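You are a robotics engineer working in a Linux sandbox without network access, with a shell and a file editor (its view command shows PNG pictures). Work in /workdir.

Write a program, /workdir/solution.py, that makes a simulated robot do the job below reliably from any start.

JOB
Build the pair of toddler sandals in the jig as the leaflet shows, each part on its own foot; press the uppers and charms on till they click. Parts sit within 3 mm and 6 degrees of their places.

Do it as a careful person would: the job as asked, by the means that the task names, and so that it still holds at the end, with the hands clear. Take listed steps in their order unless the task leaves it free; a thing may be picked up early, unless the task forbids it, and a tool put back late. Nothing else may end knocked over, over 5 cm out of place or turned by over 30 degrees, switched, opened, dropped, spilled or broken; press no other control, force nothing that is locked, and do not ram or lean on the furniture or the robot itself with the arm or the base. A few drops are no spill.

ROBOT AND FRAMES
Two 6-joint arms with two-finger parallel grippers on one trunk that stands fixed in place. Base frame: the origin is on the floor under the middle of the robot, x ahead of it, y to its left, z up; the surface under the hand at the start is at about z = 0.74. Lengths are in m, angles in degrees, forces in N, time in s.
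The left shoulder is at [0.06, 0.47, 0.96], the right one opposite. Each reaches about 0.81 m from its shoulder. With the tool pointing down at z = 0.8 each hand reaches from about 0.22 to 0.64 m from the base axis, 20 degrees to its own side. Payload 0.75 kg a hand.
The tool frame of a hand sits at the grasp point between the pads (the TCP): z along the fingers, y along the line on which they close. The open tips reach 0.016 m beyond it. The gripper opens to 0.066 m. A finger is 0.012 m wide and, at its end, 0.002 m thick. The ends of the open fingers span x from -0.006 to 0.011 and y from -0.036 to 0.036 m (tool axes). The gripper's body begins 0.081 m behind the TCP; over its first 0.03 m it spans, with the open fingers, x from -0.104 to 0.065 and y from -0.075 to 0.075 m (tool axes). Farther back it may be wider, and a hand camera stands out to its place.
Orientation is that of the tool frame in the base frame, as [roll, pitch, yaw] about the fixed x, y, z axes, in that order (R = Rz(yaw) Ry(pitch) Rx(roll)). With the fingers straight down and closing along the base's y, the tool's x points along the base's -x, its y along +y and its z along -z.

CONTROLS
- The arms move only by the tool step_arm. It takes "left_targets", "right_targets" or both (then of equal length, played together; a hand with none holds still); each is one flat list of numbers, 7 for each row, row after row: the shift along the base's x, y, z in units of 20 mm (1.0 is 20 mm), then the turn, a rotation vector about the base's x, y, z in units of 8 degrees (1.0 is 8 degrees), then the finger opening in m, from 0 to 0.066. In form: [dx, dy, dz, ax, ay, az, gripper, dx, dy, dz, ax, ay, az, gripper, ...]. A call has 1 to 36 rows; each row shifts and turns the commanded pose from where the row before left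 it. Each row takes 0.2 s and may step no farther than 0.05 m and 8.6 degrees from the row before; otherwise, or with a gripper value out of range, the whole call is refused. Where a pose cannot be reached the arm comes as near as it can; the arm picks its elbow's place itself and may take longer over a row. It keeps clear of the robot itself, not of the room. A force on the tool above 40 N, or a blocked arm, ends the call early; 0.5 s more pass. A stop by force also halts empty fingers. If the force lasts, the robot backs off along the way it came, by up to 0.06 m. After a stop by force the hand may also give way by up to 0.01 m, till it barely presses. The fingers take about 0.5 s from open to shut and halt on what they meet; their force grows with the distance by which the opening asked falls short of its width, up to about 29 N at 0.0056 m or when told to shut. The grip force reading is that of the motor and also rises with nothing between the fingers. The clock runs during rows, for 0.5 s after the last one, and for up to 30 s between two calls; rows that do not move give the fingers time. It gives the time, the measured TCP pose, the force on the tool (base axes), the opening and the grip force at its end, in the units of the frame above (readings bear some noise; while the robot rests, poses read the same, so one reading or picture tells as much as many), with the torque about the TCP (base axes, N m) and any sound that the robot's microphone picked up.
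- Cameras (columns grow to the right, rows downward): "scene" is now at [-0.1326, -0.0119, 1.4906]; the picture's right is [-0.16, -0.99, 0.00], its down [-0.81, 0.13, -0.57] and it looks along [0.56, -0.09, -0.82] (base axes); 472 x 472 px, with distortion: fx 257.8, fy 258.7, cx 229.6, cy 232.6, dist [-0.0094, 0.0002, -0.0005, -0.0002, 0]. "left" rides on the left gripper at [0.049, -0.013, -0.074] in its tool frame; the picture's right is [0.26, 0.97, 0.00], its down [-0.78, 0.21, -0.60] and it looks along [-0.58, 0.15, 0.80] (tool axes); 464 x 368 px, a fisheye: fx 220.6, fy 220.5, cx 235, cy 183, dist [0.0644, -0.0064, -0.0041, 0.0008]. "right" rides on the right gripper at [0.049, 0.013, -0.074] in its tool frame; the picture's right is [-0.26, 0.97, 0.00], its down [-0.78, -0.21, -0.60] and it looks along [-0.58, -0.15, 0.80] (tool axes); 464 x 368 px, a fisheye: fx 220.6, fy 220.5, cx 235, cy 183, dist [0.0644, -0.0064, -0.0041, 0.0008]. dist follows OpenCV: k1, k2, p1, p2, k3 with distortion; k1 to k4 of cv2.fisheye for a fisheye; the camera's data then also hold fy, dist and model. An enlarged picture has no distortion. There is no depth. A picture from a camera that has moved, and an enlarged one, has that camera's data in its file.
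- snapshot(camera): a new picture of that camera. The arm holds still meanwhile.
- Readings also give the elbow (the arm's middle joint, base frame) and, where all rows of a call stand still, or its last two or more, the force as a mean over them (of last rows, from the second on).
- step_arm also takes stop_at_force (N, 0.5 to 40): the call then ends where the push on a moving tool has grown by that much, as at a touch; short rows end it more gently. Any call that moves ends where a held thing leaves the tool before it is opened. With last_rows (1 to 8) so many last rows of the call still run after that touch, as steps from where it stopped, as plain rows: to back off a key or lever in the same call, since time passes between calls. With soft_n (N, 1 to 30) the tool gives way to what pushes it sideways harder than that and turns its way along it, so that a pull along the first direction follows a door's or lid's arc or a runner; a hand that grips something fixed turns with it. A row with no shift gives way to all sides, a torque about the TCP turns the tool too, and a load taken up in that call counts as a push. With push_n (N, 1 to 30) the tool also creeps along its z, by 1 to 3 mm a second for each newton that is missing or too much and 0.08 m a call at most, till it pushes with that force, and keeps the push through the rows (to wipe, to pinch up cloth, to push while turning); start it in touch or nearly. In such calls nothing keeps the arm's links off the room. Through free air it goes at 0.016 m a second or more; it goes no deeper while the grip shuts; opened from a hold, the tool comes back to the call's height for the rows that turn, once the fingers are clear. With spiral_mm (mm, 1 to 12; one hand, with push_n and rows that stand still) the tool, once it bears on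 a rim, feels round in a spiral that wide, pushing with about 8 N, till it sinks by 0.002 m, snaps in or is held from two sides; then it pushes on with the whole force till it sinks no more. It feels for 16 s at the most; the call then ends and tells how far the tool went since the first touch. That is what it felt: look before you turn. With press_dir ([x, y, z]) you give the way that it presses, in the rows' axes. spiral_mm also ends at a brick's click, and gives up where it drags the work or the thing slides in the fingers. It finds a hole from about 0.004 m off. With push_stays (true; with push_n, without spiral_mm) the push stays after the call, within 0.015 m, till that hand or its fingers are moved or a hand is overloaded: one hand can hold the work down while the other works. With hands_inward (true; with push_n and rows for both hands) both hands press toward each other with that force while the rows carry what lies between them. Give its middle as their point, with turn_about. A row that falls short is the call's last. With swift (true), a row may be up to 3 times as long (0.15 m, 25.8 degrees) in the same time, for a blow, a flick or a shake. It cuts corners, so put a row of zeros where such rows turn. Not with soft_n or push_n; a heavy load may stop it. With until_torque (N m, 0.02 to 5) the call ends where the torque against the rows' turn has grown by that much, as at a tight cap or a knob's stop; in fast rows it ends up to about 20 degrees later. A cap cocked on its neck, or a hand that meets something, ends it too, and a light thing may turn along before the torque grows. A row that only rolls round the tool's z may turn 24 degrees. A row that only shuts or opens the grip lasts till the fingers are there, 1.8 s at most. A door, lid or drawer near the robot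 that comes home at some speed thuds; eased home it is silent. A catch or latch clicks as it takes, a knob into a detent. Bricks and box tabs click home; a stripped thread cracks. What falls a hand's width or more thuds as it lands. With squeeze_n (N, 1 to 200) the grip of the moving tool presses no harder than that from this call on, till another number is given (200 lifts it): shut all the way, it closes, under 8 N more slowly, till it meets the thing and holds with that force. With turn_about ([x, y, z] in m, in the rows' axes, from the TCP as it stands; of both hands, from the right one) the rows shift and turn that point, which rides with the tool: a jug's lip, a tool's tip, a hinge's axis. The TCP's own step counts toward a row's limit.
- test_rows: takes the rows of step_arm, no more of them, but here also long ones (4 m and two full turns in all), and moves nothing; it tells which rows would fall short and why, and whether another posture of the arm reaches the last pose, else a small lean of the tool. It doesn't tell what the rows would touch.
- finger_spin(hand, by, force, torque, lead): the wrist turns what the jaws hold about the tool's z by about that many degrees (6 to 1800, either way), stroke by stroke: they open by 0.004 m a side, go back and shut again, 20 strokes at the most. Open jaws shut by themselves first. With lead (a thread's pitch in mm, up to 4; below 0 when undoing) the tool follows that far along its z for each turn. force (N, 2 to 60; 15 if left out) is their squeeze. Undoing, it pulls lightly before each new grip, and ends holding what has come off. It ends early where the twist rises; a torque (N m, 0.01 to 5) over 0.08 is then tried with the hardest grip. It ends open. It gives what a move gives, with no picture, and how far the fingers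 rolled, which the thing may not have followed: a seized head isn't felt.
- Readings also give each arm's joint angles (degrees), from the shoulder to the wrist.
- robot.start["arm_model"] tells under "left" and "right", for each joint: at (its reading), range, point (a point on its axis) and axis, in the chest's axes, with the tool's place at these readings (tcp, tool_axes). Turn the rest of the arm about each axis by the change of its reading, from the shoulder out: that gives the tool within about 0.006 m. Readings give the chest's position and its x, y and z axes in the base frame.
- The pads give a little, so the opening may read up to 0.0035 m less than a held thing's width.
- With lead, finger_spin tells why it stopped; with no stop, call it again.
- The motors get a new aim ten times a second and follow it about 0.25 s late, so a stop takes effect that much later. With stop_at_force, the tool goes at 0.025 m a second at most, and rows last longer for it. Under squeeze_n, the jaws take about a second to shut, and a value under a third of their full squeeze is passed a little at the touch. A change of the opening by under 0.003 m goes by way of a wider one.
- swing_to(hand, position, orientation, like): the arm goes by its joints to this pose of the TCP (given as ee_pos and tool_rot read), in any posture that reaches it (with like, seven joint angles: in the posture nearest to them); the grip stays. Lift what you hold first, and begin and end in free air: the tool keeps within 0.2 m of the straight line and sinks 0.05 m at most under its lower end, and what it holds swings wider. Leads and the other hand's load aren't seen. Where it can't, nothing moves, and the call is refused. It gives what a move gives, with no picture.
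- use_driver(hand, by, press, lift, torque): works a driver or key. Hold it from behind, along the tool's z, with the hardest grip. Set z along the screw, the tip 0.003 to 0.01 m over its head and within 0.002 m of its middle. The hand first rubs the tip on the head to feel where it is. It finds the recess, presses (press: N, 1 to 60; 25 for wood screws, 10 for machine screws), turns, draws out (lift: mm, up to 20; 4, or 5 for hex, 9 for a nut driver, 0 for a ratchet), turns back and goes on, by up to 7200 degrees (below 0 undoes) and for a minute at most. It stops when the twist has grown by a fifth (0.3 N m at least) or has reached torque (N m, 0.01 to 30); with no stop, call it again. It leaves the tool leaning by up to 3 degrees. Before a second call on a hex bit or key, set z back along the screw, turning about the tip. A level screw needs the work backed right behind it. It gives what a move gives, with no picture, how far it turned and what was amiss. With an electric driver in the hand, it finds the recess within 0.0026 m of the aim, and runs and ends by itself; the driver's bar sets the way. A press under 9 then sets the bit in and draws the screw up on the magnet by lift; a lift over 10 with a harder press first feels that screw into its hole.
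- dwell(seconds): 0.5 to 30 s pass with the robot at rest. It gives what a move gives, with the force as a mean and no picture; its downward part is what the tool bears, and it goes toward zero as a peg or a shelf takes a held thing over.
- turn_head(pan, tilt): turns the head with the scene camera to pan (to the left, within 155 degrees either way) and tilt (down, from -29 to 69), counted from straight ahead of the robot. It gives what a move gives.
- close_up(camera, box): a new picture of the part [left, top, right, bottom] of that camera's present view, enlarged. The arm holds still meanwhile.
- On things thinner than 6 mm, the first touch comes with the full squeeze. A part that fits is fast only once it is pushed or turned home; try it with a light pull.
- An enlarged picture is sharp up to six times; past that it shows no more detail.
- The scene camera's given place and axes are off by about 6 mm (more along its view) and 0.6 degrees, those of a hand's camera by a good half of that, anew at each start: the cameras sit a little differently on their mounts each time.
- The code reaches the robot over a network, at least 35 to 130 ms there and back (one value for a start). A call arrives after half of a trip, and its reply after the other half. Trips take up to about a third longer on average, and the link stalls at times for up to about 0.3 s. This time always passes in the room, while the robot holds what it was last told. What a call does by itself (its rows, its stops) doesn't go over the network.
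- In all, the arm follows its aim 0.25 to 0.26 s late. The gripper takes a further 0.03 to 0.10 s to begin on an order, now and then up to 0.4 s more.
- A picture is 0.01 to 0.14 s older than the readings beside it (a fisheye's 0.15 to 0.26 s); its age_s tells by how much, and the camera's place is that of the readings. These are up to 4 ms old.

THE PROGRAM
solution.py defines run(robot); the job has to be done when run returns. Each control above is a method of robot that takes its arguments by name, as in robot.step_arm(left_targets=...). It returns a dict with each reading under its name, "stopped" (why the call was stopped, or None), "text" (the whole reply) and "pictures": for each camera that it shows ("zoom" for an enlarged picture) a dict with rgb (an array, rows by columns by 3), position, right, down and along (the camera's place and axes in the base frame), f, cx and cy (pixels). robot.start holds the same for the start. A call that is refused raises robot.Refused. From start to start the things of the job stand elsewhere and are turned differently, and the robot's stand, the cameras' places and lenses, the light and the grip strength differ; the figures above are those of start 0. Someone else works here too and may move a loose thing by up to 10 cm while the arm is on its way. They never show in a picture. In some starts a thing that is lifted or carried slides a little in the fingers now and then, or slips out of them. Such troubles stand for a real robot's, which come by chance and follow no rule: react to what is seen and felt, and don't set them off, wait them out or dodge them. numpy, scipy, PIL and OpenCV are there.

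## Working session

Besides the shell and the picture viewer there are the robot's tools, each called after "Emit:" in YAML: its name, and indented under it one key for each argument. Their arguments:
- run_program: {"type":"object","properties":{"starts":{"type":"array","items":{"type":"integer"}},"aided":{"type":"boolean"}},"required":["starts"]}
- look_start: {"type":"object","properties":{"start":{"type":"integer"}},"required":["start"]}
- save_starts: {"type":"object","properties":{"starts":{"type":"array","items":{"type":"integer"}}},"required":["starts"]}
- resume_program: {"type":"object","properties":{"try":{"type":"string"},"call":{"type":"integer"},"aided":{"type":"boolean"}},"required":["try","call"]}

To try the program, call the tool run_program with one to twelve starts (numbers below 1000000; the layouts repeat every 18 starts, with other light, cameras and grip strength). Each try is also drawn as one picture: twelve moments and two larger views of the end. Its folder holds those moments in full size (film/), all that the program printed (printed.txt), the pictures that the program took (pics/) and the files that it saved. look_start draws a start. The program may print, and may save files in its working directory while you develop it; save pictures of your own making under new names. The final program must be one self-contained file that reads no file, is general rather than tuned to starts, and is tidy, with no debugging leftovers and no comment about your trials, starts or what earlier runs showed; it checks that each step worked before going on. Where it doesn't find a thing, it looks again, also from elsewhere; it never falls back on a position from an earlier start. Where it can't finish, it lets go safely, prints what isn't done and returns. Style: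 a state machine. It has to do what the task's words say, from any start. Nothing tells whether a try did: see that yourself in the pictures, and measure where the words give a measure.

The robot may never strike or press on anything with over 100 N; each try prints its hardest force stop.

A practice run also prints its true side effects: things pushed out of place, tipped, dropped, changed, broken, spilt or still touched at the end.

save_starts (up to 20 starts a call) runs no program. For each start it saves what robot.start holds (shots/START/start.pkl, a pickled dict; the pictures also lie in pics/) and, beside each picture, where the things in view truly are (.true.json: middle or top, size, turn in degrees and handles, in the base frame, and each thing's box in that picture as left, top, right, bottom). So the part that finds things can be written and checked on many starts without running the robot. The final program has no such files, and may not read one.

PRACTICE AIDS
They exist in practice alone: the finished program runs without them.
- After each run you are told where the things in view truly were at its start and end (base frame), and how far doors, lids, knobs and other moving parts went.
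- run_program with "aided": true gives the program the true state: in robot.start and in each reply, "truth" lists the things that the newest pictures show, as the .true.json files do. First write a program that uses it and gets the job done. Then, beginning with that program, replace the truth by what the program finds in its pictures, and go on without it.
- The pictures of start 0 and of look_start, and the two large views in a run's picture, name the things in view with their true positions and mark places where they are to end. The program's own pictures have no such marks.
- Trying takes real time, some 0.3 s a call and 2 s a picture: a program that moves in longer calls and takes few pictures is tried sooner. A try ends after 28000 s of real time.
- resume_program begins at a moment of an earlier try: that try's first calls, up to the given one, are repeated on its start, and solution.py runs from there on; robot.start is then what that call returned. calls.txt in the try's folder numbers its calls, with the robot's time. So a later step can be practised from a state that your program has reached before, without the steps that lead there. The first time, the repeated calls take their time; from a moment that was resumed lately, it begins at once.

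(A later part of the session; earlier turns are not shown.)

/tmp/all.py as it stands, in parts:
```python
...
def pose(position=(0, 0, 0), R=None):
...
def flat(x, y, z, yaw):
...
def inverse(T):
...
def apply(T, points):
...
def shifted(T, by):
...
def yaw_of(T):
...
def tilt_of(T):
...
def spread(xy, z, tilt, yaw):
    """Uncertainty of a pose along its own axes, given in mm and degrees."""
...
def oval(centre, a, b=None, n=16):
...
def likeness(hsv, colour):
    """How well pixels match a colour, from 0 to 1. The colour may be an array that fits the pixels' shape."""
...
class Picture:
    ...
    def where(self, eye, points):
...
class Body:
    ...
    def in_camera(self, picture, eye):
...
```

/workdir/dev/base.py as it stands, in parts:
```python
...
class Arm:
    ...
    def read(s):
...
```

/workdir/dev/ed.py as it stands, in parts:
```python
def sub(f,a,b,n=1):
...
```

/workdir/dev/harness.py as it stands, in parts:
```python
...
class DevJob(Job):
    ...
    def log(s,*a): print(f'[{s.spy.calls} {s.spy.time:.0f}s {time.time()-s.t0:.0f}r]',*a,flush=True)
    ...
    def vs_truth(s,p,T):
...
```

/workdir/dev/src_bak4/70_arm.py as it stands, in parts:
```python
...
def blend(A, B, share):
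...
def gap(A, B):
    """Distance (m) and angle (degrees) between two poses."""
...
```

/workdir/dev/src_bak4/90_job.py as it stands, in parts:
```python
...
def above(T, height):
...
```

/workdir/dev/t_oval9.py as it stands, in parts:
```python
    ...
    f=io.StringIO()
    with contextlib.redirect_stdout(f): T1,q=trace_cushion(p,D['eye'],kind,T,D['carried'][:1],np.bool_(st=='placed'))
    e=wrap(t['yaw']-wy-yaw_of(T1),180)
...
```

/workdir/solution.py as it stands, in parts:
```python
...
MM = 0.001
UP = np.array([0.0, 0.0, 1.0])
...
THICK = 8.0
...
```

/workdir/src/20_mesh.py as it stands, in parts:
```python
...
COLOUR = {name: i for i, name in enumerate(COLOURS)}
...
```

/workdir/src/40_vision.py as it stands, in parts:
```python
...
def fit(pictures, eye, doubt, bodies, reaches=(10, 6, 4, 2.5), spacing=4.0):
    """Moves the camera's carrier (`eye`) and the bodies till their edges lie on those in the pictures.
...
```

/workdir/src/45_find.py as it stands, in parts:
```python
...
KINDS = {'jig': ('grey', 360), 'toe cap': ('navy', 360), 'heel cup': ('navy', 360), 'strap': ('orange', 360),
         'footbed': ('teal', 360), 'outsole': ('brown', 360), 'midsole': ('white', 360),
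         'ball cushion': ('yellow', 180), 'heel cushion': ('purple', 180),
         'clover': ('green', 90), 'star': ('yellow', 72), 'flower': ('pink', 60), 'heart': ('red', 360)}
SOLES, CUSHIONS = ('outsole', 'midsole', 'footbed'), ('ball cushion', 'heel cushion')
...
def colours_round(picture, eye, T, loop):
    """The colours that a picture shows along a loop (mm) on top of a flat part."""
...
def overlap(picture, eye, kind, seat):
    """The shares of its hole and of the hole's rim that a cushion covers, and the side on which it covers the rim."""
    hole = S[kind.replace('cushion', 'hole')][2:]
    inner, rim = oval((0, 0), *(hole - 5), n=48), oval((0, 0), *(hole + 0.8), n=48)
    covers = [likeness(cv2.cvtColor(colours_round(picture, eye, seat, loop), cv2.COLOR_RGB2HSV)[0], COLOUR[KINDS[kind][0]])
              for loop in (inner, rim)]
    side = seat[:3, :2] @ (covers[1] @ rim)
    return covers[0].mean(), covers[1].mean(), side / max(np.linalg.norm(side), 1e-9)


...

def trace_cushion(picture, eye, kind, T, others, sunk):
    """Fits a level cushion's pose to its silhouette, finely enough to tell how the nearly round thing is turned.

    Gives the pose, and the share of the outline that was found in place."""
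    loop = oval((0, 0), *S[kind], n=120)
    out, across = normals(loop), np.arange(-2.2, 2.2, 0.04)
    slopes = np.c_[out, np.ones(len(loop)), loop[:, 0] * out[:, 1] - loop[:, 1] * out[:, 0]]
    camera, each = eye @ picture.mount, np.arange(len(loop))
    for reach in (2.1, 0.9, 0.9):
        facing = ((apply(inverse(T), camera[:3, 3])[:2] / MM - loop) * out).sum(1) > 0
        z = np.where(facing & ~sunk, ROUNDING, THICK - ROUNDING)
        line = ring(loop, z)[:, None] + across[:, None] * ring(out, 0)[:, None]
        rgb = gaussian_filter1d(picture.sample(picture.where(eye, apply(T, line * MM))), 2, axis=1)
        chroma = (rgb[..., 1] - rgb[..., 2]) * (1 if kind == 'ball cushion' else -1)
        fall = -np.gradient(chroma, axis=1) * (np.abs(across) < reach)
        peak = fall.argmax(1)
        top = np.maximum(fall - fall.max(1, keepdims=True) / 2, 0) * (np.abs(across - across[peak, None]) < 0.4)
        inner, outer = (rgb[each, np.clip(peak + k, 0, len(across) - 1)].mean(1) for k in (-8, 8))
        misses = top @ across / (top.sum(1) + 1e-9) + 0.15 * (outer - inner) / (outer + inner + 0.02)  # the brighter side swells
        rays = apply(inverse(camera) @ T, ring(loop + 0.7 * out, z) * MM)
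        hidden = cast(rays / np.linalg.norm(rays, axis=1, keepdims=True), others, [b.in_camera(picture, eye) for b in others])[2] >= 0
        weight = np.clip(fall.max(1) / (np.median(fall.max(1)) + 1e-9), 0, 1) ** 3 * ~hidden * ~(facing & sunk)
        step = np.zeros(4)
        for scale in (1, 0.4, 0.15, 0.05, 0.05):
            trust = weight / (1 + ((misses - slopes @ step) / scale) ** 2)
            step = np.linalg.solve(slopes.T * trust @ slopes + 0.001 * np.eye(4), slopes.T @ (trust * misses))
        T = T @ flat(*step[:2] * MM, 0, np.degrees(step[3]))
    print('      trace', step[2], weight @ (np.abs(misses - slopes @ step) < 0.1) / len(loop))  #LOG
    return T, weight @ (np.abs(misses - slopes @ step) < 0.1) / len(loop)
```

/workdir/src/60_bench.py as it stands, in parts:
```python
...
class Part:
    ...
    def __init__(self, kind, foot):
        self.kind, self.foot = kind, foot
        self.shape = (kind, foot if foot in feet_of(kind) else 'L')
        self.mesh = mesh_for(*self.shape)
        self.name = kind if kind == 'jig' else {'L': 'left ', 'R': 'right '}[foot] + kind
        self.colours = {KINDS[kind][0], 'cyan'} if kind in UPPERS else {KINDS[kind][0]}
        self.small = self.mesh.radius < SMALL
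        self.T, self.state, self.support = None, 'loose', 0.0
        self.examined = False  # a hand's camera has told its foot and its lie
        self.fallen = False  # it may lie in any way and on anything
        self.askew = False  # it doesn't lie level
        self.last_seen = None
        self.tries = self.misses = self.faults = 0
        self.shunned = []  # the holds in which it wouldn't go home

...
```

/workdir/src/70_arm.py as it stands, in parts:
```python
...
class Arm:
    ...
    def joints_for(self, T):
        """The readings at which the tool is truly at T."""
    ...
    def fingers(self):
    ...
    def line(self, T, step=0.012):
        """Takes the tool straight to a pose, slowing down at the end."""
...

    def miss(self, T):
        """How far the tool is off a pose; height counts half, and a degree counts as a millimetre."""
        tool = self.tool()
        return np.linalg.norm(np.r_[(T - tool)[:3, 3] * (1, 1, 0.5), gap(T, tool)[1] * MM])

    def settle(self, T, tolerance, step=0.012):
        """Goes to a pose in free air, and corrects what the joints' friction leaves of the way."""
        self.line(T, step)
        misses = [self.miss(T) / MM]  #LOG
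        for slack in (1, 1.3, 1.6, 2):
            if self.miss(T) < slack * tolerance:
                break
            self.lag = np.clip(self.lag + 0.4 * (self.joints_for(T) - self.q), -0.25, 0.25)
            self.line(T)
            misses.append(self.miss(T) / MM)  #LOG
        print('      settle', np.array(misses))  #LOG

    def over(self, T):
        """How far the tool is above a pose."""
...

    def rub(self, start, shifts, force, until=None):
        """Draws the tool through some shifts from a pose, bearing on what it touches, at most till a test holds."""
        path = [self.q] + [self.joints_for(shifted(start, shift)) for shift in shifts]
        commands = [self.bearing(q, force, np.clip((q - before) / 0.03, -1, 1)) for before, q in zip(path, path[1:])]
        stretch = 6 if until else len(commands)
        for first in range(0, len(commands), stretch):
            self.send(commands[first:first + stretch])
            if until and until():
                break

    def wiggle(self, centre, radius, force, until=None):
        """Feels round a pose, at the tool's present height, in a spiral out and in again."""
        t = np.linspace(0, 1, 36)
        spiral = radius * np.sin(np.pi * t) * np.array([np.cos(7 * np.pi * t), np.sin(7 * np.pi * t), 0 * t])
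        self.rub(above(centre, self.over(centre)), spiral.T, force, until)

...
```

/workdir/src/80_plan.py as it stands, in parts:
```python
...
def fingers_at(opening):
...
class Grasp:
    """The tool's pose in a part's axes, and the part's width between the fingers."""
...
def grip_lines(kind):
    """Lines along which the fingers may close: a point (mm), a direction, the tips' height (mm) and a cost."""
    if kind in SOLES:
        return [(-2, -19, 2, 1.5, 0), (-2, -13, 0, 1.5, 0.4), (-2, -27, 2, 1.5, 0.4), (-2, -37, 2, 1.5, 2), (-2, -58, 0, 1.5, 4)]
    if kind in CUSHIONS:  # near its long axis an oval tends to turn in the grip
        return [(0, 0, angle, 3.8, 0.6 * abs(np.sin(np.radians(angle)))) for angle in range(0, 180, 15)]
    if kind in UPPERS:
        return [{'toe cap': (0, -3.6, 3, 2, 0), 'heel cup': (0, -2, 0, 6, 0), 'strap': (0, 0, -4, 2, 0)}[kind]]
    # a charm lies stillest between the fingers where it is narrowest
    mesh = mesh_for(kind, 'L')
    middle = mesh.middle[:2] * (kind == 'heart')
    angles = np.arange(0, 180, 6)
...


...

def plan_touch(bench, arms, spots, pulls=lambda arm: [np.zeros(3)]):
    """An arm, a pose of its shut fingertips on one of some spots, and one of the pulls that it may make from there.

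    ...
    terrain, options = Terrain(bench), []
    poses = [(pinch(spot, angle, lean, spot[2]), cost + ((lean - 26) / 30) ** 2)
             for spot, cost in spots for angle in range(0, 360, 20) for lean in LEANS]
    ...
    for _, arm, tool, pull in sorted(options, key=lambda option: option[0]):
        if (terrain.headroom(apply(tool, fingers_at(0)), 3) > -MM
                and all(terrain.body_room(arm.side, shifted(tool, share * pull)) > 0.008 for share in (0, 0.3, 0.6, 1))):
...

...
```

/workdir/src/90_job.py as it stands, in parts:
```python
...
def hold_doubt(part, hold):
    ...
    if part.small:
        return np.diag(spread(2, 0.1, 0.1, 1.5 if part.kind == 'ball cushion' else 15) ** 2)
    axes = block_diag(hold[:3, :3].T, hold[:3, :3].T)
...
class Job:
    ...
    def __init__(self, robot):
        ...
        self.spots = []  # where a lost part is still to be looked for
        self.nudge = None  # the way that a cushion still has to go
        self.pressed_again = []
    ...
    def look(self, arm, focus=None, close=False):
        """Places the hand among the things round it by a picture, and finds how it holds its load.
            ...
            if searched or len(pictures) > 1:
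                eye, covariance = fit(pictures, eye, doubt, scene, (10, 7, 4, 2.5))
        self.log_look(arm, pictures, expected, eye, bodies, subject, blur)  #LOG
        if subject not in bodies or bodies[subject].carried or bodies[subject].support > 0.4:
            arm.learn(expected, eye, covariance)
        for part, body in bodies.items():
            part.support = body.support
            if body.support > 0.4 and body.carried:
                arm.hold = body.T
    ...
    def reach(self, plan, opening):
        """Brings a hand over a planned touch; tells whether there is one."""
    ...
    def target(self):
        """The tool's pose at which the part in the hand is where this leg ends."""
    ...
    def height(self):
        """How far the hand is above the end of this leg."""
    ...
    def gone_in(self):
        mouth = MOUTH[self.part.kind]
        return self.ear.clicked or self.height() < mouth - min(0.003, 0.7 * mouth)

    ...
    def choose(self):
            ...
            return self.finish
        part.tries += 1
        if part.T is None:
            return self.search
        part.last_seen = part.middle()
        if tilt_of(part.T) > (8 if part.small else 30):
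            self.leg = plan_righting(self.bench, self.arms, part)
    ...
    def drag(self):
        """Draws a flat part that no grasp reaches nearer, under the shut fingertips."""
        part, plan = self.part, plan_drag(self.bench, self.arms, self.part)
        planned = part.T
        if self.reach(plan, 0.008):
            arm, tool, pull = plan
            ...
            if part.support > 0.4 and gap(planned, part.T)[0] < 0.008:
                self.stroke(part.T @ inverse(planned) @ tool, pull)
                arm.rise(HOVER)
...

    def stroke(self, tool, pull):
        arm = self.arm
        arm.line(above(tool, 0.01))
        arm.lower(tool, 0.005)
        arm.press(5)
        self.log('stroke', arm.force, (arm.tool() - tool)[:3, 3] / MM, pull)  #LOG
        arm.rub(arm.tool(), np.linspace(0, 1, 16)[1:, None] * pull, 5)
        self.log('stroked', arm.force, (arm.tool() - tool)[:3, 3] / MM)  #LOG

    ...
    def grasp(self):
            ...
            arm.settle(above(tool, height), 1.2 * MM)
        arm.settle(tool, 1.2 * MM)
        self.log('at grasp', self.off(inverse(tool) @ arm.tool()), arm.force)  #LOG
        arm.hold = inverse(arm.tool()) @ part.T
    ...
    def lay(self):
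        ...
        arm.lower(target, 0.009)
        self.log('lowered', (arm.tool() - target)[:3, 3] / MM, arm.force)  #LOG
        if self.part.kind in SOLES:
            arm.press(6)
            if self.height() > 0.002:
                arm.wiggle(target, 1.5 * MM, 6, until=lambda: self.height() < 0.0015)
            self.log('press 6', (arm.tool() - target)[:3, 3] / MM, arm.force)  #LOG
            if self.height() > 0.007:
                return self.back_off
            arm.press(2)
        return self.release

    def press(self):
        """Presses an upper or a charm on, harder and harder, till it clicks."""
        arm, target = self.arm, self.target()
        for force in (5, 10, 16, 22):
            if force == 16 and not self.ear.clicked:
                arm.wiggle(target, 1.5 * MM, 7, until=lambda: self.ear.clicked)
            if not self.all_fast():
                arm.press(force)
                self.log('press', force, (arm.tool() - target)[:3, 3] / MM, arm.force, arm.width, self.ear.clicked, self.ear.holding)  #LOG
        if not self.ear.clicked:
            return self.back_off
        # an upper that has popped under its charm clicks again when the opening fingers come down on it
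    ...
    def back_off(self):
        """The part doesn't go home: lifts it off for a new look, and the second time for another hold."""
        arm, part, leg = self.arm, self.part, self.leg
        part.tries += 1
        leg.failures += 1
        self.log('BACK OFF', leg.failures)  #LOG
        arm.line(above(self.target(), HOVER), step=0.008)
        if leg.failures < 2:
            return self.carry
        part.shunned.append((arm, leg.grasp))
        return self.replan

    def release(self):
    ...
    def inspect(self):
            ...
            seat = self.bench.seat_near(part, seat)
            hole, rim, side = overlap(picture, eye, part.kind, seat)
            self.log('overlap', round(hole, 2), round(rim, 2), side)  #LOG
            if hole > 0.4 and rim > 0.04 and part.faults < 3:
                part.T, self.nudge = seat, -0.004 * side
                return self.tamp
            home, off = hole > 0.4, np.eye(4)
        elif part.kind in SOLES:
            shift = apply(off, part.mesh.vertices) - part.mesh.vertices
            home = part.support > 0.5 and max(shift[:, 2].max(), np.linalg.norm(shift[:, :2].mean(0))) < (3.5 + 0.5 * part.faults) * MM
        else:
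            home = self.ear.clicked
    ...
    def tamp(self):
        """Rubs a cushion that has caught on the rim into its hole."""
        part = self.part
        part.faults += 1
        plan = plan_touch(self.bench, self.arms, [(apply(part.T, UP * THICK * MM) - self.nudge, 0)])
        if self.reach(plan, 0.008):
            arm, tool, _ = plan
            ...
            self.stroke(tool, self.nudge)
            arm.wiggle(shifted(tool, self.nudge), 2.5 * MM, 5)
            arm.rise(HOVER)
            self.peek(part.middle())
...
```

```bash
cd /workdir; cp -r src dev/src_bak5; python3 - <<'EOF'
exec(open('/workdir/dev/ed.py').read())
sub('45_find.py','''    inner, rim = oval((0, 0), *(hole - 5), n=48), oval((0, 0), *(hole + 0.8), n=48)
    covers = [likeness(cv2.cvtColor(colours_round(picture, eye, seat, loop), cv2.COLOR_RGB2HSV)[0], COLOUR[KINDS[kind][0]])
              for loop in (inner, rim)]
''','''    inner, rim = oval((0, 0), *(hole - 5), n=48), oval((0, 0), *(hole + 0.4), n=48)
    hsv = [cv2.cvtColor(colours_round(picture, eye, seat, loop), cv2.COLOR_RGB2HSV)[0] for loop in (inner, rim)]
    covers = [likeness(colours * (1, 1.4, 1), COLOUR[KINDS[kind][0]]) for colours in hsv]  # glare makes a cushion pale
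''')
sub('45_find.py',"def trace_cushion(picture, eye, kind, T, others, sunk):","def trace_cushion(picture, eye, kind, T, fingers, sunk=False):")
sub('45_find.py',"z = np.where(facing & ~sunk, ROUNDING, THICK - ROUNDING)","z = np.where(facing & (not sunk), ROUNDING, THICK - ROUNDING)")
sub('45_find.py',"others, [b.in_camera(picture, eye) for b in others])[2] >= 0","[fingers], [fingers.in_camera(picture, eye)])[2] >= 0")
sub('45_find.py','''    Gives the pose, and the share of the outline that was found in place."""''','''    One that is `sunk` in its hole shows no side. Gives the pose, and the share of the outline that was found in place."""''')
# look
sub('90_job.py','''                eye, covariance = fit(pictures, eye, doubt, scene, (10, 7, 4, 2.5))
        self.log_look''','''                eye, covariance = fit(pictures, eye, doubt, scene, (10, 7, 4, 2.5))
            carrier = eye if body.carried else np.eye(4)
            if subject.kind in CUSHIONS and subject.state != 'placed' and tilt_of(carrier @ body.T) < 8:
                traced, share = trace_cushion(pictures[-1], eye, subject.kind, carrier @ body.T, arm.fingers())
                if share > 0.35:
                    body.T = inverse(carrier) @ traced
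        self.log_look''')
sub('90_job.py',"return np.diag(spread(2, 0.1, 0.1, 1.5 if part.kind == 'ball cushion' else 15) ** 2)","return np.diag(spread(2, 0.1, 0.1, 3 if part.kind in CUSHIONS else 15) ** 2)")
# grip lines
sub('80_plan.py',"return [(-2, -19, 2, 1.5, 0), (-2, -13, 0, 1.5, 0.4), (-2, -27, 2, 1.5, 0.4), (-2, -37, 2, 1.5, 2), (-2, -58, 0, 1.5, 4)]",
 "return [(-2, -27, 2, 1.5, 0), (-2, -23, 2, 1.5, 0.5), (-2, -19, 2, 1.5, 1.5), (-2, -37, 2, 1.5, 1.5), (-2, -58, 0, 1.5, 4)]")
sub('80_plan.py',"    if kind in SOLES:\n        return [(-2","    if kind in SOLES:  # a sole tends to slide in the grip towards its waist\n        return [(-2")
# shun
sub('90_job.py','''        if leg.failures < 2:
            return self.carry
        part.shunned.append((arm, leg.grasp))
        return self.replan
''','''        return self.carry if leg.failures < 2 else self.replan
''')
sub('90_job.py','''        part.tries += 1
        grasp = Grasp(inverse(arm.hold), arm.width)
''','''        part.tries += 1
        if self.leg.failures > 1 or part.tries > 7:
            part.shunned.append((arm, self.leg.grasp))
        grasp = Grasp(inverse(arm.hold), arm.width)
''')
sub('90_job.py',"        arm, part, leg = self.arm, self.part, self.leg\n        part.tries += 1\n        leg.failures += 1","        arm, leg = self.arm, self.leg\n        self.part.tries += 1\n        leg.failures += 1")
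sub('60_bench.py',"# the holds in which it wouldn't go home","# the holds in which it wouldn't stay or go home")
# settle height
sub('70_arm.py','''    def miss(self, T):
        """How far the tool is off a pose; height counts half, and a degree counts as a millimetre."""
        tool = self.tool()
        return np.linalg.norm(np.r_[(T - tool)[:3, 3] * (1, 1, 0.5), gap(T, tool)[1] * MM])

    def settle(self, T, tolerance, step=0.012):
        """Goes to a pose in free air, and corrects what the joints' friction leaves of the way."""
        self.line(T, step)
''','''    def miss(self, T, height_counts=0.5):
        """How far the tool is off a pose; a degree counts as a millimetre."""
        tool = self.tool()
        return np.linalg.norm(np.r_[(T - tool)[:3, 3] * (1, 1, height_counts), gap(T, tool)[1] * MM])

    def settle(self, T, tolerance, height_counts=0.5):
        """Goes to a pose in free air, and corrects what the joints' friction leaves of the way."""
        self.line(T)
''')
sub('70_arm.py',"if self.miss(T) < slack * tolerance:","if self.miss(T, height_counts) < slack * tolerance:")
sub('90_job.py',"        arm.settle(tool, 1.2 * MM)\n","        arm.settle(tool, 1.2 * MM, height_counts=1.4 if part.kind in CUSHIONS else 0.5)\n")
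sub('90_job.py',"mouth - min(0.003, 0.7 * mouth)","mouth - min(0.003, 0.6 * mouth)")
# rub
sub('70_arm.py','''    def rub(self, start, shifts, force, until=None):
        """Draws the tool through some shifts from a pose, bearing on what it touches, at most till a test holds."""
        path = [self.q] + [self.joints_for(shifted(start, shift)) for shift in shifts]
''','''    def rub(self, poses, force, until=None):
        """Draws the tool through some poses, bearing on what it touches, at most till a test holds."""
        path = [self.q] + [self.joints_for(T) for T in poses]
''')
sub('70_arm.py',"        self.rub(above(centre, self.over(centre)), spiral.T, force, until)","        self.rub([shifted(centre, shift + UP * self.over(centre)) for shift in spiral.T], force, until)")
sub('90_job.py','''    def stroke(self, tool, pull):
        arm = self.arm
''','''    def stroke(self, tool, move):
        """Sets the fingertips on something at a pose, and makes a move (in the room's axes) while they bear on it."""
        arm = self.arm
''')
sub('90_job.py',"        self.log('stroke', arm.force, (arm.tool() - tool)[:3, 3] / MM, pull)  #LOG\n        arm.rub(arm.tool(), np.linspace(0, 1, 16)[1:, None] * pull, 5)",
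"        self.log('stroke', arm.force, (arm.tool() - tool)[:3, 3] / MM)  #LOG\n        start = arm.tool()\n        arm.rub([blend(start, move @ start, min(share, 1)) for share in np.linspace(0, 1.2, 19)[1:]], 5)")
sub('90_job.py',"self.log('stroked', arm.force, (arm.tool() - tool)[:3, 3] / MM)","self.log('stroked', arm.force, (arm.tool() - tool)[:3, 3] / MM, yaw_of(arm.tool() @ inverse(start)), yaw_of(move))")
sub('90_job.py',"self.stroke(part.T @ inverse(planned) @ tool, pull)","self.stroke(part.T @ inverse(planned) @ tool, pose(pull))")
sub('90_job.py',"if self.reach(plan, 0.008):","if self.reach(plan, TOUCHING):",2)
sub('80_plan.py','''def plan_touch(bench, arms, spots, pulls=lambda arm: [np.zeros(3)]):
    """An arm, a pose of its shut fingertips on one''','''TOUCHING = 0.01  # the opening at which the fingertips touch a thing


def plan_touch(bench, arms, spots, pulls=lambda arm: [np.zeros(3)], best_lean=26):
    """An arm, a pose of its fingertips on one''')
sub('80_plan.py',"cost + ((lean - 26) / 30) ** 2)","cost + ((lean - best_lean) / 30) ** 2)")
sub('80_plan.py',"apply(tool, fingers_at(0)), 3) > -MM","apply(tool, fingers_at(TOUCHING)), 3) > -MM")
sub('90_job.py',"under the shut fingertips","under the fingertips")
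# lay / square
sub('90_job.py','''        self.log('lowered', (arm.tool() - target)[:3, 3] / MM, arm.force)  #LOG
        if self.part.kind in SOLES:
            arm.press(6)
            if self.height() > 0.002:
                arm.wiggle(target, 1.5 * MM, 6, until=lambda: self.height() < 0.0015)
            self.log('press 6', (arm.tool() - target)[:3, 3] / MM, arm.force)  #LOG
            if self.height() > 0.007:
                return self.back_off
            arm.press(2)
        return self.release
''','''        self.log('lowered', (arm.tool() - target)[:3, 3] / MM, arm.force)  #LOG
        if self.part.kind in CUSHIONS:
            return self.square
        arm.press(6)
        if self.height() > 0.002:
            arm.wiggle(target, 1.5 * MM, 6, until=lambda: self.height() < 0.0015)
        self.log('press 6', (arm.tool() - target)[:3, 3] / MM, arm.force)  #LOG
        if self.height() > 0.007:
            return self.back_off
        arm.press(2)
        return self.release

    def square(self):
        """Turns back a cushion that the hole's wall has turned between the fingers."""
        arm = self.arm
        self.look(arm)
        self.log('SQUARE', yaw_of(self.target() @ inverse(arm.tool())), (arm.tool() - self.target())[:3, 3] / MM)  #LOG
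        if abs(yaw_of(self.target() @ inverse(arm.tool()))) > 2:
            arm.line(self.target(), step=0.004)
            self.log('squared', yaw_of(self.target() @ inverse(arm.tool())), (arm.tool() - self.target())[:3, 3] / MM, arm.force)  #LOG
        return self.release
''')
sub('90_job.py','''            hole, rim, side = overlap(picture, eye, part.kind, seat)
            self.log('overlap', round(hole, 2), round(rim, 2), side)  #LOG
            if hole > 0.4 and rim > 0.04 and part.faults < 3:
                part.T, self.nudge = seat, -0.004 * side
                return self.tamp
            home, off = hole > 0.4, np.eye(4)
''','''            hole, rim, side = overlap(picture, eye, part.kind, seat)
            traced, share = trace_cushion(picture, eye, part.kind, seat, self.arm.fingers(), sunk=True)
            yaw = yaw_of(inverse(seat) @ traced)
            caught = rim > 0.05 or share < 0.3 or gap(seat, traced)[0] > 1.8 * MM
            self.log('overlap', round(hole, 2), round(rim, 2), side, 'yaw', round(yaw, 1), round(share, 2), gap(seat, traced)[0] / MM, self.vs_truth(part, seat))  #LOG
            home, off = hole > 0.3, np.eye(4)
            if home and (caught or abs(yaw) > 5.5) and part.faults < 5:
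                part.T, self.nudge = seat, pose(-0.003 * side) if caught else seat @ flat(0, 0, 0, -yaw) @ inverse(seat)
                return self.tamp
''')
sub('90_job.py','''        """Rubs a cushion that has caught on the rim into its hole."""
        part = self.part
        part.faults += 1
        plan = plan_touch(self.bench, self.arms, [(apply(part.T, UP * THICK * MM) - self.nudge, 0)])
''','''        """Rubs a cushion that has caught on the rim into its hole, or turns one that lies askew in it."""
        part = self.part
        part.faults += 1
        plan = plan_touch(self.bench, self.arms, [(apply(inverse(self.nudge) @ part.T, UP * THICK * MM), 0)], best_lean=0)
''')
sub('90_job.py',"            arm.wiggle(shifted(tool, self.nudge), 2.5 * MM, 5)\n","            if not yaw_of(self.nudge):\n                arm.wiggle(self.nudge @ tool, 2.5 * MM, 5)\n")
sub('90_job.py',"self.nudge = None  # the way that a cushion still has to go","self.nudge = None  # the move that a cushion still has to make")
EOF
sed -i "s/D\['carried'\]\[:1\],np.bool_(st=='placed')/D['carried'][0],st=='placed'/" dev/t_oval9.py; python3 dev/t_oval9.py 015 020 024 | grep -v held | cut -c1-140
```

```text
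015_start0 23 ball placed tilt 22 err 15.6 off [-1.36  2.15] 2.54 yaw -16.1 sw 0.66 q 0.45 [1.  0.3]
015_start0 32 heel placed tilt 0 err -0.0 off [ 0.74 -0.27] 0.79 yaw 1.4 sw 0.05 q 0.63 [1. 0.]
015_start1 27 ball placed tilt 0 err -1.4 off [0.09 0.49] 0.50 yaw 2.2 sw 0.16 q 0.65 [1. 0.]
015_start1 39 heel placed tilt 22 err -15.1 off [0.05 0.43] 0.44 yaw 12.0 sw -0.04 q 0.65 [1.   0.07]
015_start3 23 ball placed tilt 0 err -0.5 off [-0.43 -0.41] 0.60 yaw 0.1 sw 0.28 q 0.62 [1. 0.]
015_start3 28 heel placed tilt 0 err 0.5 off [0.73 0.27] 0.78 yaw -1.5 sw 0.12 q 0.56 [1. 0.]
015_start6 35 ball placed tilt 0 err -1.2 off [0.35 0.73] 0.81 yaw 3.2 sw 0.18 q 0.77 [1. 0.]
015_start6 40 heel placed tilt 0 err -0.4 off [-0.86  0.04] 0.86 yaw 0.2 sw 0.10 q 0.64 [1. 0.]
020_start2 38 ball placed tilt 0 err 1.0 off [-0.24  0.56] 0.61 yaw -0.8 sw 0.17 q 0.87 [1. 0.]
020_start2 43 ball placed tilt 0 err 2.4 off [-0.53  0.52] 0.74 yaw -4.4 sw 0.13 q 0.69 [1. 0.]
020_start2 48 heel placed tilt 0 err -1.1 off [-0.03  0.56] 0.56 yaw 4.1 sw 0.14 q 0.53 [0.79 0.  ]
020_start2 68 heel placed tilt 0 err -1.1 off [ 0.42 -0.26] 0.49 yaw -1.9 sw 0.09 q 0.65 [0.78 0.  ]
020_start4 38 ball placed tilt 0 err 3.5 off [-0.82  0.31] 0.87 yaw -1.5 sw 0.13 q 0.65 [1. 0.]
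020_start4 44 ball placed tilt 0 err -0.4 off [-0.09  0.39] 0.40 yaw -4.6 sw 0.16 q 0.86 [1. 0.]
020_start4 49 heel placed tilt 0 err 0.1 off [-0.66  0.01] 0.66 yaw -1.5 sw 0.12 q 0.66 [1. 0.]
020_start4 54 heel placed tilt 0 err 0.4 off [ 0.01 -0.57] 0.57 yaw 0.3 sw 0.09 q 0.59 [1. 0.]
020_start5 33 ball placed tilt 0 err -0.3 off [ 0.59 -0.66] 0.89 yaw 1.3 sw 0.11 q 0.68 [1. 0.]
020_start5 38 ball placed tilt 0 err 1.9 off [-0.32  0.52] 0.61 yaw -1.5 sw 0.13 q 0.59 [1. 0.]
020_start5 43 heel placed tilt 0 err -1.9 off [-0.3   0.96] 1.01 yaw 1.6 sw 0.06 q 0.60 [1. 0.]
020_start5 48 heel placed tilt 0 err 0.2 off [0.59 0.11] 0.60 yaw -0.5 sw 0.04 q 0.69 [1. 0.]
020_start7 34 ball placed tilt 0 err -2.2 off [0.16 0.66] 0.68 yaw 3.4 sw 0.11 q 0.70 [1. 0.]
020_start7 39 ball placed tilt 0 err -0.3 off [0.54 0.15] 0.56 yaw 1.6 sw 0.23 q 0.61 [1. 0.]
020_start7 47 heel placed tilt 0 err -0.9 off [-0.53  0.46] 0.70 yaw 1.9 sw 0.04 q 0.76 [1. 0.]
020_start7 52 heel placed tilt 0 err -0.8 off [-0.14  0.83] 0.84 yaw 0.6 sw 0.06 q 0.62 [1. 0.]
024_start10 36 ball placed tilt 0 err 1.3 off [ 0.11 -0.9 ] 0.91 yaw -5.3 sw 0.15 q 0.64 [1. 0.]
024_start10 41 ball placed tilt 0 err -0.9 off [-0.5  -0.77] 0.92 yaw -1.1 sw 0.15 q 0.58 [1. 0.]
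024_start10 49 heel placed tilt 0 err 3.4 off [0.49 0.04] 0.49 yaw -11.6 sw 0.09 q 0.45 [0.44 0.  ]
024_start10 55 heel placed tilt 0 err -0.5 off [-0.54  0.14] 0.56 yaw 3.8 sw 0.04 q 0.59 [0.96 0.  ]
024_start11 101 ball placed tilt 0 err 2.7 off [-0.24  0.6 ] 0.64 yaw -4.5 sw 0.14 q 0.73 [1. 0.]
024_start11 107 ball placed tilt 0 err 0.4 off [-0.92 -0.03] 0.92 yaw -0.9 sw 0.14 q 0.83 [1. 0.]
024_start11 112 heel placed tilt 0 err -0.7 off [0.07 0.73] 0.73 yaw -1.2 sw 0.12 q 0.55 [1. 0.]
024_start11 117 heel placed tilt 0 err 0.1 off [ 0.89 -0.69] 1.13 yaw -2.1 sw 0.09 q 0.52 [1. 0.]
024_start8 40 ball placed tilt 0 err 2.6 off [-0.48  0.67] 0.83 yaw -2.6 sw 0.13 q 0.79 [1. 0.]
024_start8 46 ball placed tilt 0 err -0.4 off [-0.3  -0.68] 0.75 yaw -0.3 sw 0.18 q 0.70 [1. 0.]
024_start8 51 heel placed tilt 0 err -1.2 off [-1.04 -0.11] 1.05 yaw 0.5 sw 0.04 q 0.64 [1. 0.]
024_start8 57 heel placed tilt 0 err -1.1 off [0.7  0.06] 0.70 yaw 4.9 sw 0.05 q 0.66 [1. 0.]
024_start9 38 ball placed tilt 0 err -1.0 off [-0.14 -0.3 ] 0.33 yaw 0.8 sw 0.19 q 0.73 [1. 0.]
024_start9 44 ball placed tilt 0 err -1.7 off [0.01 0.7 ] 0.70 yaw 1.5 sw 0.16 q 0.90 [1. 0.]
024_start9 49 heel placed tilt 0 err 2.6 off [-0.63 -0.  ] 0.63 yaw -15.9 sw 0.14 q 0.46 [0.73 0.  ]
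024_start9 54 heel placed tilt 0 err 1.0 off [-0.68  0.38] 0.78 yaw -1.9 sw 0.10 q 0.49 [0.95 0.  ]
('ball cushion', 'loose') 64 0.53 1.2 0.71
('heel cushion', 'loose') 56 0.53 1.1 0.68
('heel cushion', 'placed') 19 1.27 3.4 0.45
('ball cushion', 'placed') 19 1.66 3.5 0.58
```

```bash
cd /workdir; ls; ls src dev; wc -l src/*; cat dev/mk.py; cat dev/harness.py
```

```text
dev
pics
runs
shots
solution.py
src
start0
dev:
base.py
bundle.py
data.py
ed.py
exp1.py
exp10.py
exp2.py
exp3.py
exp4.py
exp5.py
exp6.py
exp7.py
exp8.py
exp9.py
fingerfit.py
harness.py
lay
lib.py
lk.py
mk.py
mont.py
order.py
params_b2.json
plot.py
runbundle.py
runbundle2.py
src_bak1
src_bak2
src_bak3
src_bak4
src_bak5
st.py
survey.py
t_cush.py
t_cush2.py
t_cush3.py
t_fric.py
t_look.py
t_oval.py
t_oval2.py
t_oval3.py
t_oval4.py
t_oval5.py
t_oval6.py
t_oval7.py
t_oval8.py
t_oval9.py
t_plan.py
t_rim.py
t_rim2.py
t_slide.py
t_survey.py
t_survey2.py
vc.py
vl.py

src:
10_geometry.py
20_mesh.py
30_shapes.py
40_vision.py
45_find.py
50_kinematics.py
60_bench.py
70_arm.py
80_plan.py
90_job.py
params.json
   100 src/10_geometry.py
   109 src/20_mesh.py
   182 src/30_shapes.py
   316 src/40_vision.py
   240 src/45_find.py
    50 src/50_kinematics.py
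   226 src/60_bench.py
   241 src/70_arm.py
   368 src/80_plan.py
   608 src/90_job.py
     0 src/params.json
  2440 total
import sys,glob,json,numpy as np
# usage: mk.py upto extra files or =code lines...
upto=int(sys.argv[1])
txt=''.join(open(f).read() for f in sorted(glob.glob('/workdir/src/[0-9]*.py')) if int(f.split('/')[-1][:2])<=upto)
P=json.load(open('/workdir/src/params.json'))
txt=txt.replace('#PARAMS','S = {k: np.array(v, float) for k, v in '+repr(P)+'.items()}')
for f in sys.argv[2:]: txt+='\n\n'+(f[1:]+'\n' if f[0]=='=' else open(f).read())
open('/workdir/solution.py','w').write(txt)
compile(txt,'solution.py','exec')
import pickle, glob, os, sys, traceback
np.set_printoptions(precision=2,suppress=True,linewidth=220)
MOVES=[]
cv2.setNumThreads(1)
TNAME={'instep strap':'strap'}
def _kind(name):
    if name.endswith('cushion'): return name,None
    if 'charm' in name: return next((c for c in CHARMS if c in name),name),None
    if name.split()[0] not in ('left','right'): return name,None
    k=name.split(' ',1)[1]; return TNAME.get(k,k),name[0].upper()
class Spy:
    def __init__(s,robot): s._r=robot; s.calls=0; s.start=robot.start; s.Refused=robot.Refused; s.time=robot.start['time']; s.truth=None; s.keys=set(robot.start); s.trail=[]
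    def __getattr__(s,name):
        f=getattr(s._r,name)
        def g(**k):
            s.calls+=1; r=f(**k); s.time=r.get('time',s.time)
            if r.get('truth') is not None and r.get('pictures'): s.truth=r['truth']
            new={k for k in set(r)-s.keys if 'times' not in k and 'joints allow' not in k and 'mean' not in k and k!='taken'}
            if new: print('NEW KEYS',{n:str(r[n])[:100] for n in new}); s.keys|=new
            for l in r.get('text','').split('\n'):
                if any(w in l for w in ('click','sound','heard','thud','slip')): print(f'   [{s.calls}] TEXT',l[:200])
            if r.get('stopped'): print(f'   [{s.calls}] STOP',r['stopped'])
            return r
        return g
class DevJob(Job):
    nlook=0
    def log(s,*a): print(f'[{s.spy.calls} {s.spy.time:.0f}s {time.time()-s.t0:.0f}r]',*a,flush=True)
    def off(s,D):
        d=untwist(D); return np.r_[d[:3]/MM,np.degrees(d[3:])]
    def true_of(s,p,T):
        tr=s.spy.truth
        if not tr: return None
        if isinstance(tr,dict): tr=tr.get('things',tr)
        c=[t for t in tr if _kind(t['name'])[0]==p.kind and _kind(t['name'])[1] in (None,p.foot)]
        if not c: return None
        m=apply(T,p.mesh.middle); return min(c,key=lambda t:np.linalg.norm(np.array(t['centre'])-m))
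    def vs_truth(s,p,T):
        t=s.true_of(p,T)
        if t is None: return ''
        m=apply(T,p.mesh.middle)
        return f"true-est {(np.array(t['centre'])-m)/MM} yaw {wrap(t['yaw']-yaw_of(T),KINDS[p.kind][1]):.1f} tilt {t['tilt']}"
    def log_look(s,arm,pictures,expected,eye,bodies,subject,blur):
        msg=f"look#{s.nlook} {arm.hand} blur {blur:.1f} d {s.off(inverse(expected[0])@eye)} "+' '.join(f"{p.foot}{p.kind[:4]}:{b.support:.2f}/{b.seen}" for p,b in bodies.items() if b.seen>10 and p is not subject)
        if subject in bodies:
            b=bodies[subject]
            if b.carried: msg+=f"\n      held {b.support:.2f}/{b.seen} moved {s.off(inverse(arm.hold)@b.T)} {s.vs_truth(subject,eye@b.T)}"
            else: msg+=f"\n      focus {b.support:.2f}/{b.seen} moved {s.off(inverse(subject.T)@b.T)} {s.vs_truth(subject,b.T)}"
        s.log(msg)
        D=dict(pics=[{k:v for k,v in p.__dict__.items() if k not in('rgb','_maps')} for p in pictures],expected=expected,eye=eye,q=arm.q,hand=arm.hand,width=arm.width,truth=s.spy.truth,
               parts=[(p.kind,p.foot,p.shape,p.state,p.T,b.T,b.doubt) for p,b in bodies.items() if not b.carried],focus=subject and not arm.held and (subject.kind,subject.foot),
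               held=arm.held and (arm.held.shape,arm.hold,bodies[arm.held].T,bodies[arm.held].doubt),calls=s.spy.calls)
        os.makedirs('looks',exist_ok=True); pickle.dump(D,open(f'looks/{s.nlook:03d}.pkl','wb')); s.nlook+=1
    def log_scout(s,picture,eye,point,body):
        s.log('scouted',point,body and (round(body.score,2),round(body.support,2),body.askew,round(tilt_of(body.T)),body.middle()),body and s.vs_truth(s.part,body.T))
        os.makedirs('scouts',exist_ok=True); s.nscout+=1
        pickle.dump(dict(pic={k:v for k,v in picture.__dict__.items() if k not in('rgb','_maps')},eye=eye,point=point,T=body and body.T,shape=s.part.shape,width=s.arm.width,truth=s.spy.truth,known=[(p.kind,p.foot,p.state,p.T) for p in s.bench.known()],table=s.bench.table,leaflet=s.bench.leaflet),open(f'scouts/{s.nscout:03d}.pkl','wb'))
    nscout=0
    PLAIN=(np.ndarray,int,float,str,bool,type(None),np.floating,np.integer,np.bool_)
    def dump(s):
        pl=lambda o:{k:v for k,v in o.__dict__.items() if isinstance(v,s.PLAIN)}
        b=s.bench
        D=dict(time=s.spy.time,calls=s.spy.calls,job={k:v for k,v in pl(s).items() if k!='t0'},bench=pl(b),view={k:v for k,v in b.view.__dict__.items() if k!='_maps'},parts=[pl(p) for p in [b.jig]+b.parts],arms=[pl(a) for a in s.arms],
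               pos=[a.reply[a.hand+'_ee_pos'] for a in s.arms],arm=s.arm and s.arm.hand)
        os.makedirs('states',exist_ok=True); pickle.dump(D,open(f'states/{s.spy.calls:04d}.pkl','wb')); pickle.dump(MOVES,open('moves.pkl','wb'))
    def restore(s,start):
        best=None
        for f in sorted(glob.glob('/workdir/runs/*/states/*.pkl'),key=os.path.getmtime)[::-1][:400]:
            D=pickle.load(open(f,'rb'))
            e=abs(D['time']-start['time'])/1000+min(np.linalg.norm(np.subtract(p,start[h+'_ee_pos'])) for p,h in zip(D['pos'],SIDES) if h==(D['arm'] or 'left'))
            if best is None or e<best[0]-1e-9: best=(e,f,D)
        e,f,D=best; print('RESTORE',f,e); b=s.bench
        s.__dict__.update(D['job']); b.__dict__.update(D['bench']); b.view=Picture.__new__(Picture); b.view.__dict__.update(D['view'],_maps={})
        b.jig.__dict__.update(D['parts'][0])
        for d in D['parts'][1:]: b.part(d['kind'],d['foot']).__dict__.update(d)
        if int(f.split('/')[3][:3])<=20:
            for p in b.parts:
                if p.T is not None and p.kind=='toe cap': p.T=p.T@pose(np.array([-0.3*(1 if p.foot=='L' else -1),-2.4,0])*MM)
        for a,d in zip(s.arms,D['arms']): a.__dict__.update(d); a.take(start)
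        s.ear.holding=len(b.fastened())
        s.spy.calls=D['calls']; s.arm=next((a for a in s.arms if a.hand==D['arm']),None)
    def choose(s):
        s.dump()
        if STOP_AFTER and s.bench.part(*STOP_AFTER).state=='placed': return s.finish
        if ORDER: s.bench.parts=sorted(s.bench.parts,key=lambda p:ORDER(p,s))
        if s.spy.time>LIMIT or s.mishaps>5: print('HARD STOP'); return None
        return Job.choose(s)
LIMIT=2300; STOP_AFTER=None; ORDER=None
def run(robot):
    spy=Spy(robot)
    if robot.start['time']>0.5: spy.start=dict(robot.start,pictures=pickle.load(open('/workdir/shots/0/start.pkl','rb'))['pictures'])
    job=DevJob(spy); job.spy=spy; job.t0=time.time()
    out=sys.stdout; sys.stdout=open('log.txt','w',buffering=1)
    try:
        if robot.start['time']>0.5:
            job.restore(robot.start); job.prepare=job.choose
        job.run()
    except Exception: traceback.print_exc(file=sys.stdout); traceback.print_exc(file=out,limit=-3)
    sys.stdout=out; print(open('log.txt').read().strip().split('\n')[-1][:300])
    pickle.dump(MOVES,open('moves.pkl','wb'))
```

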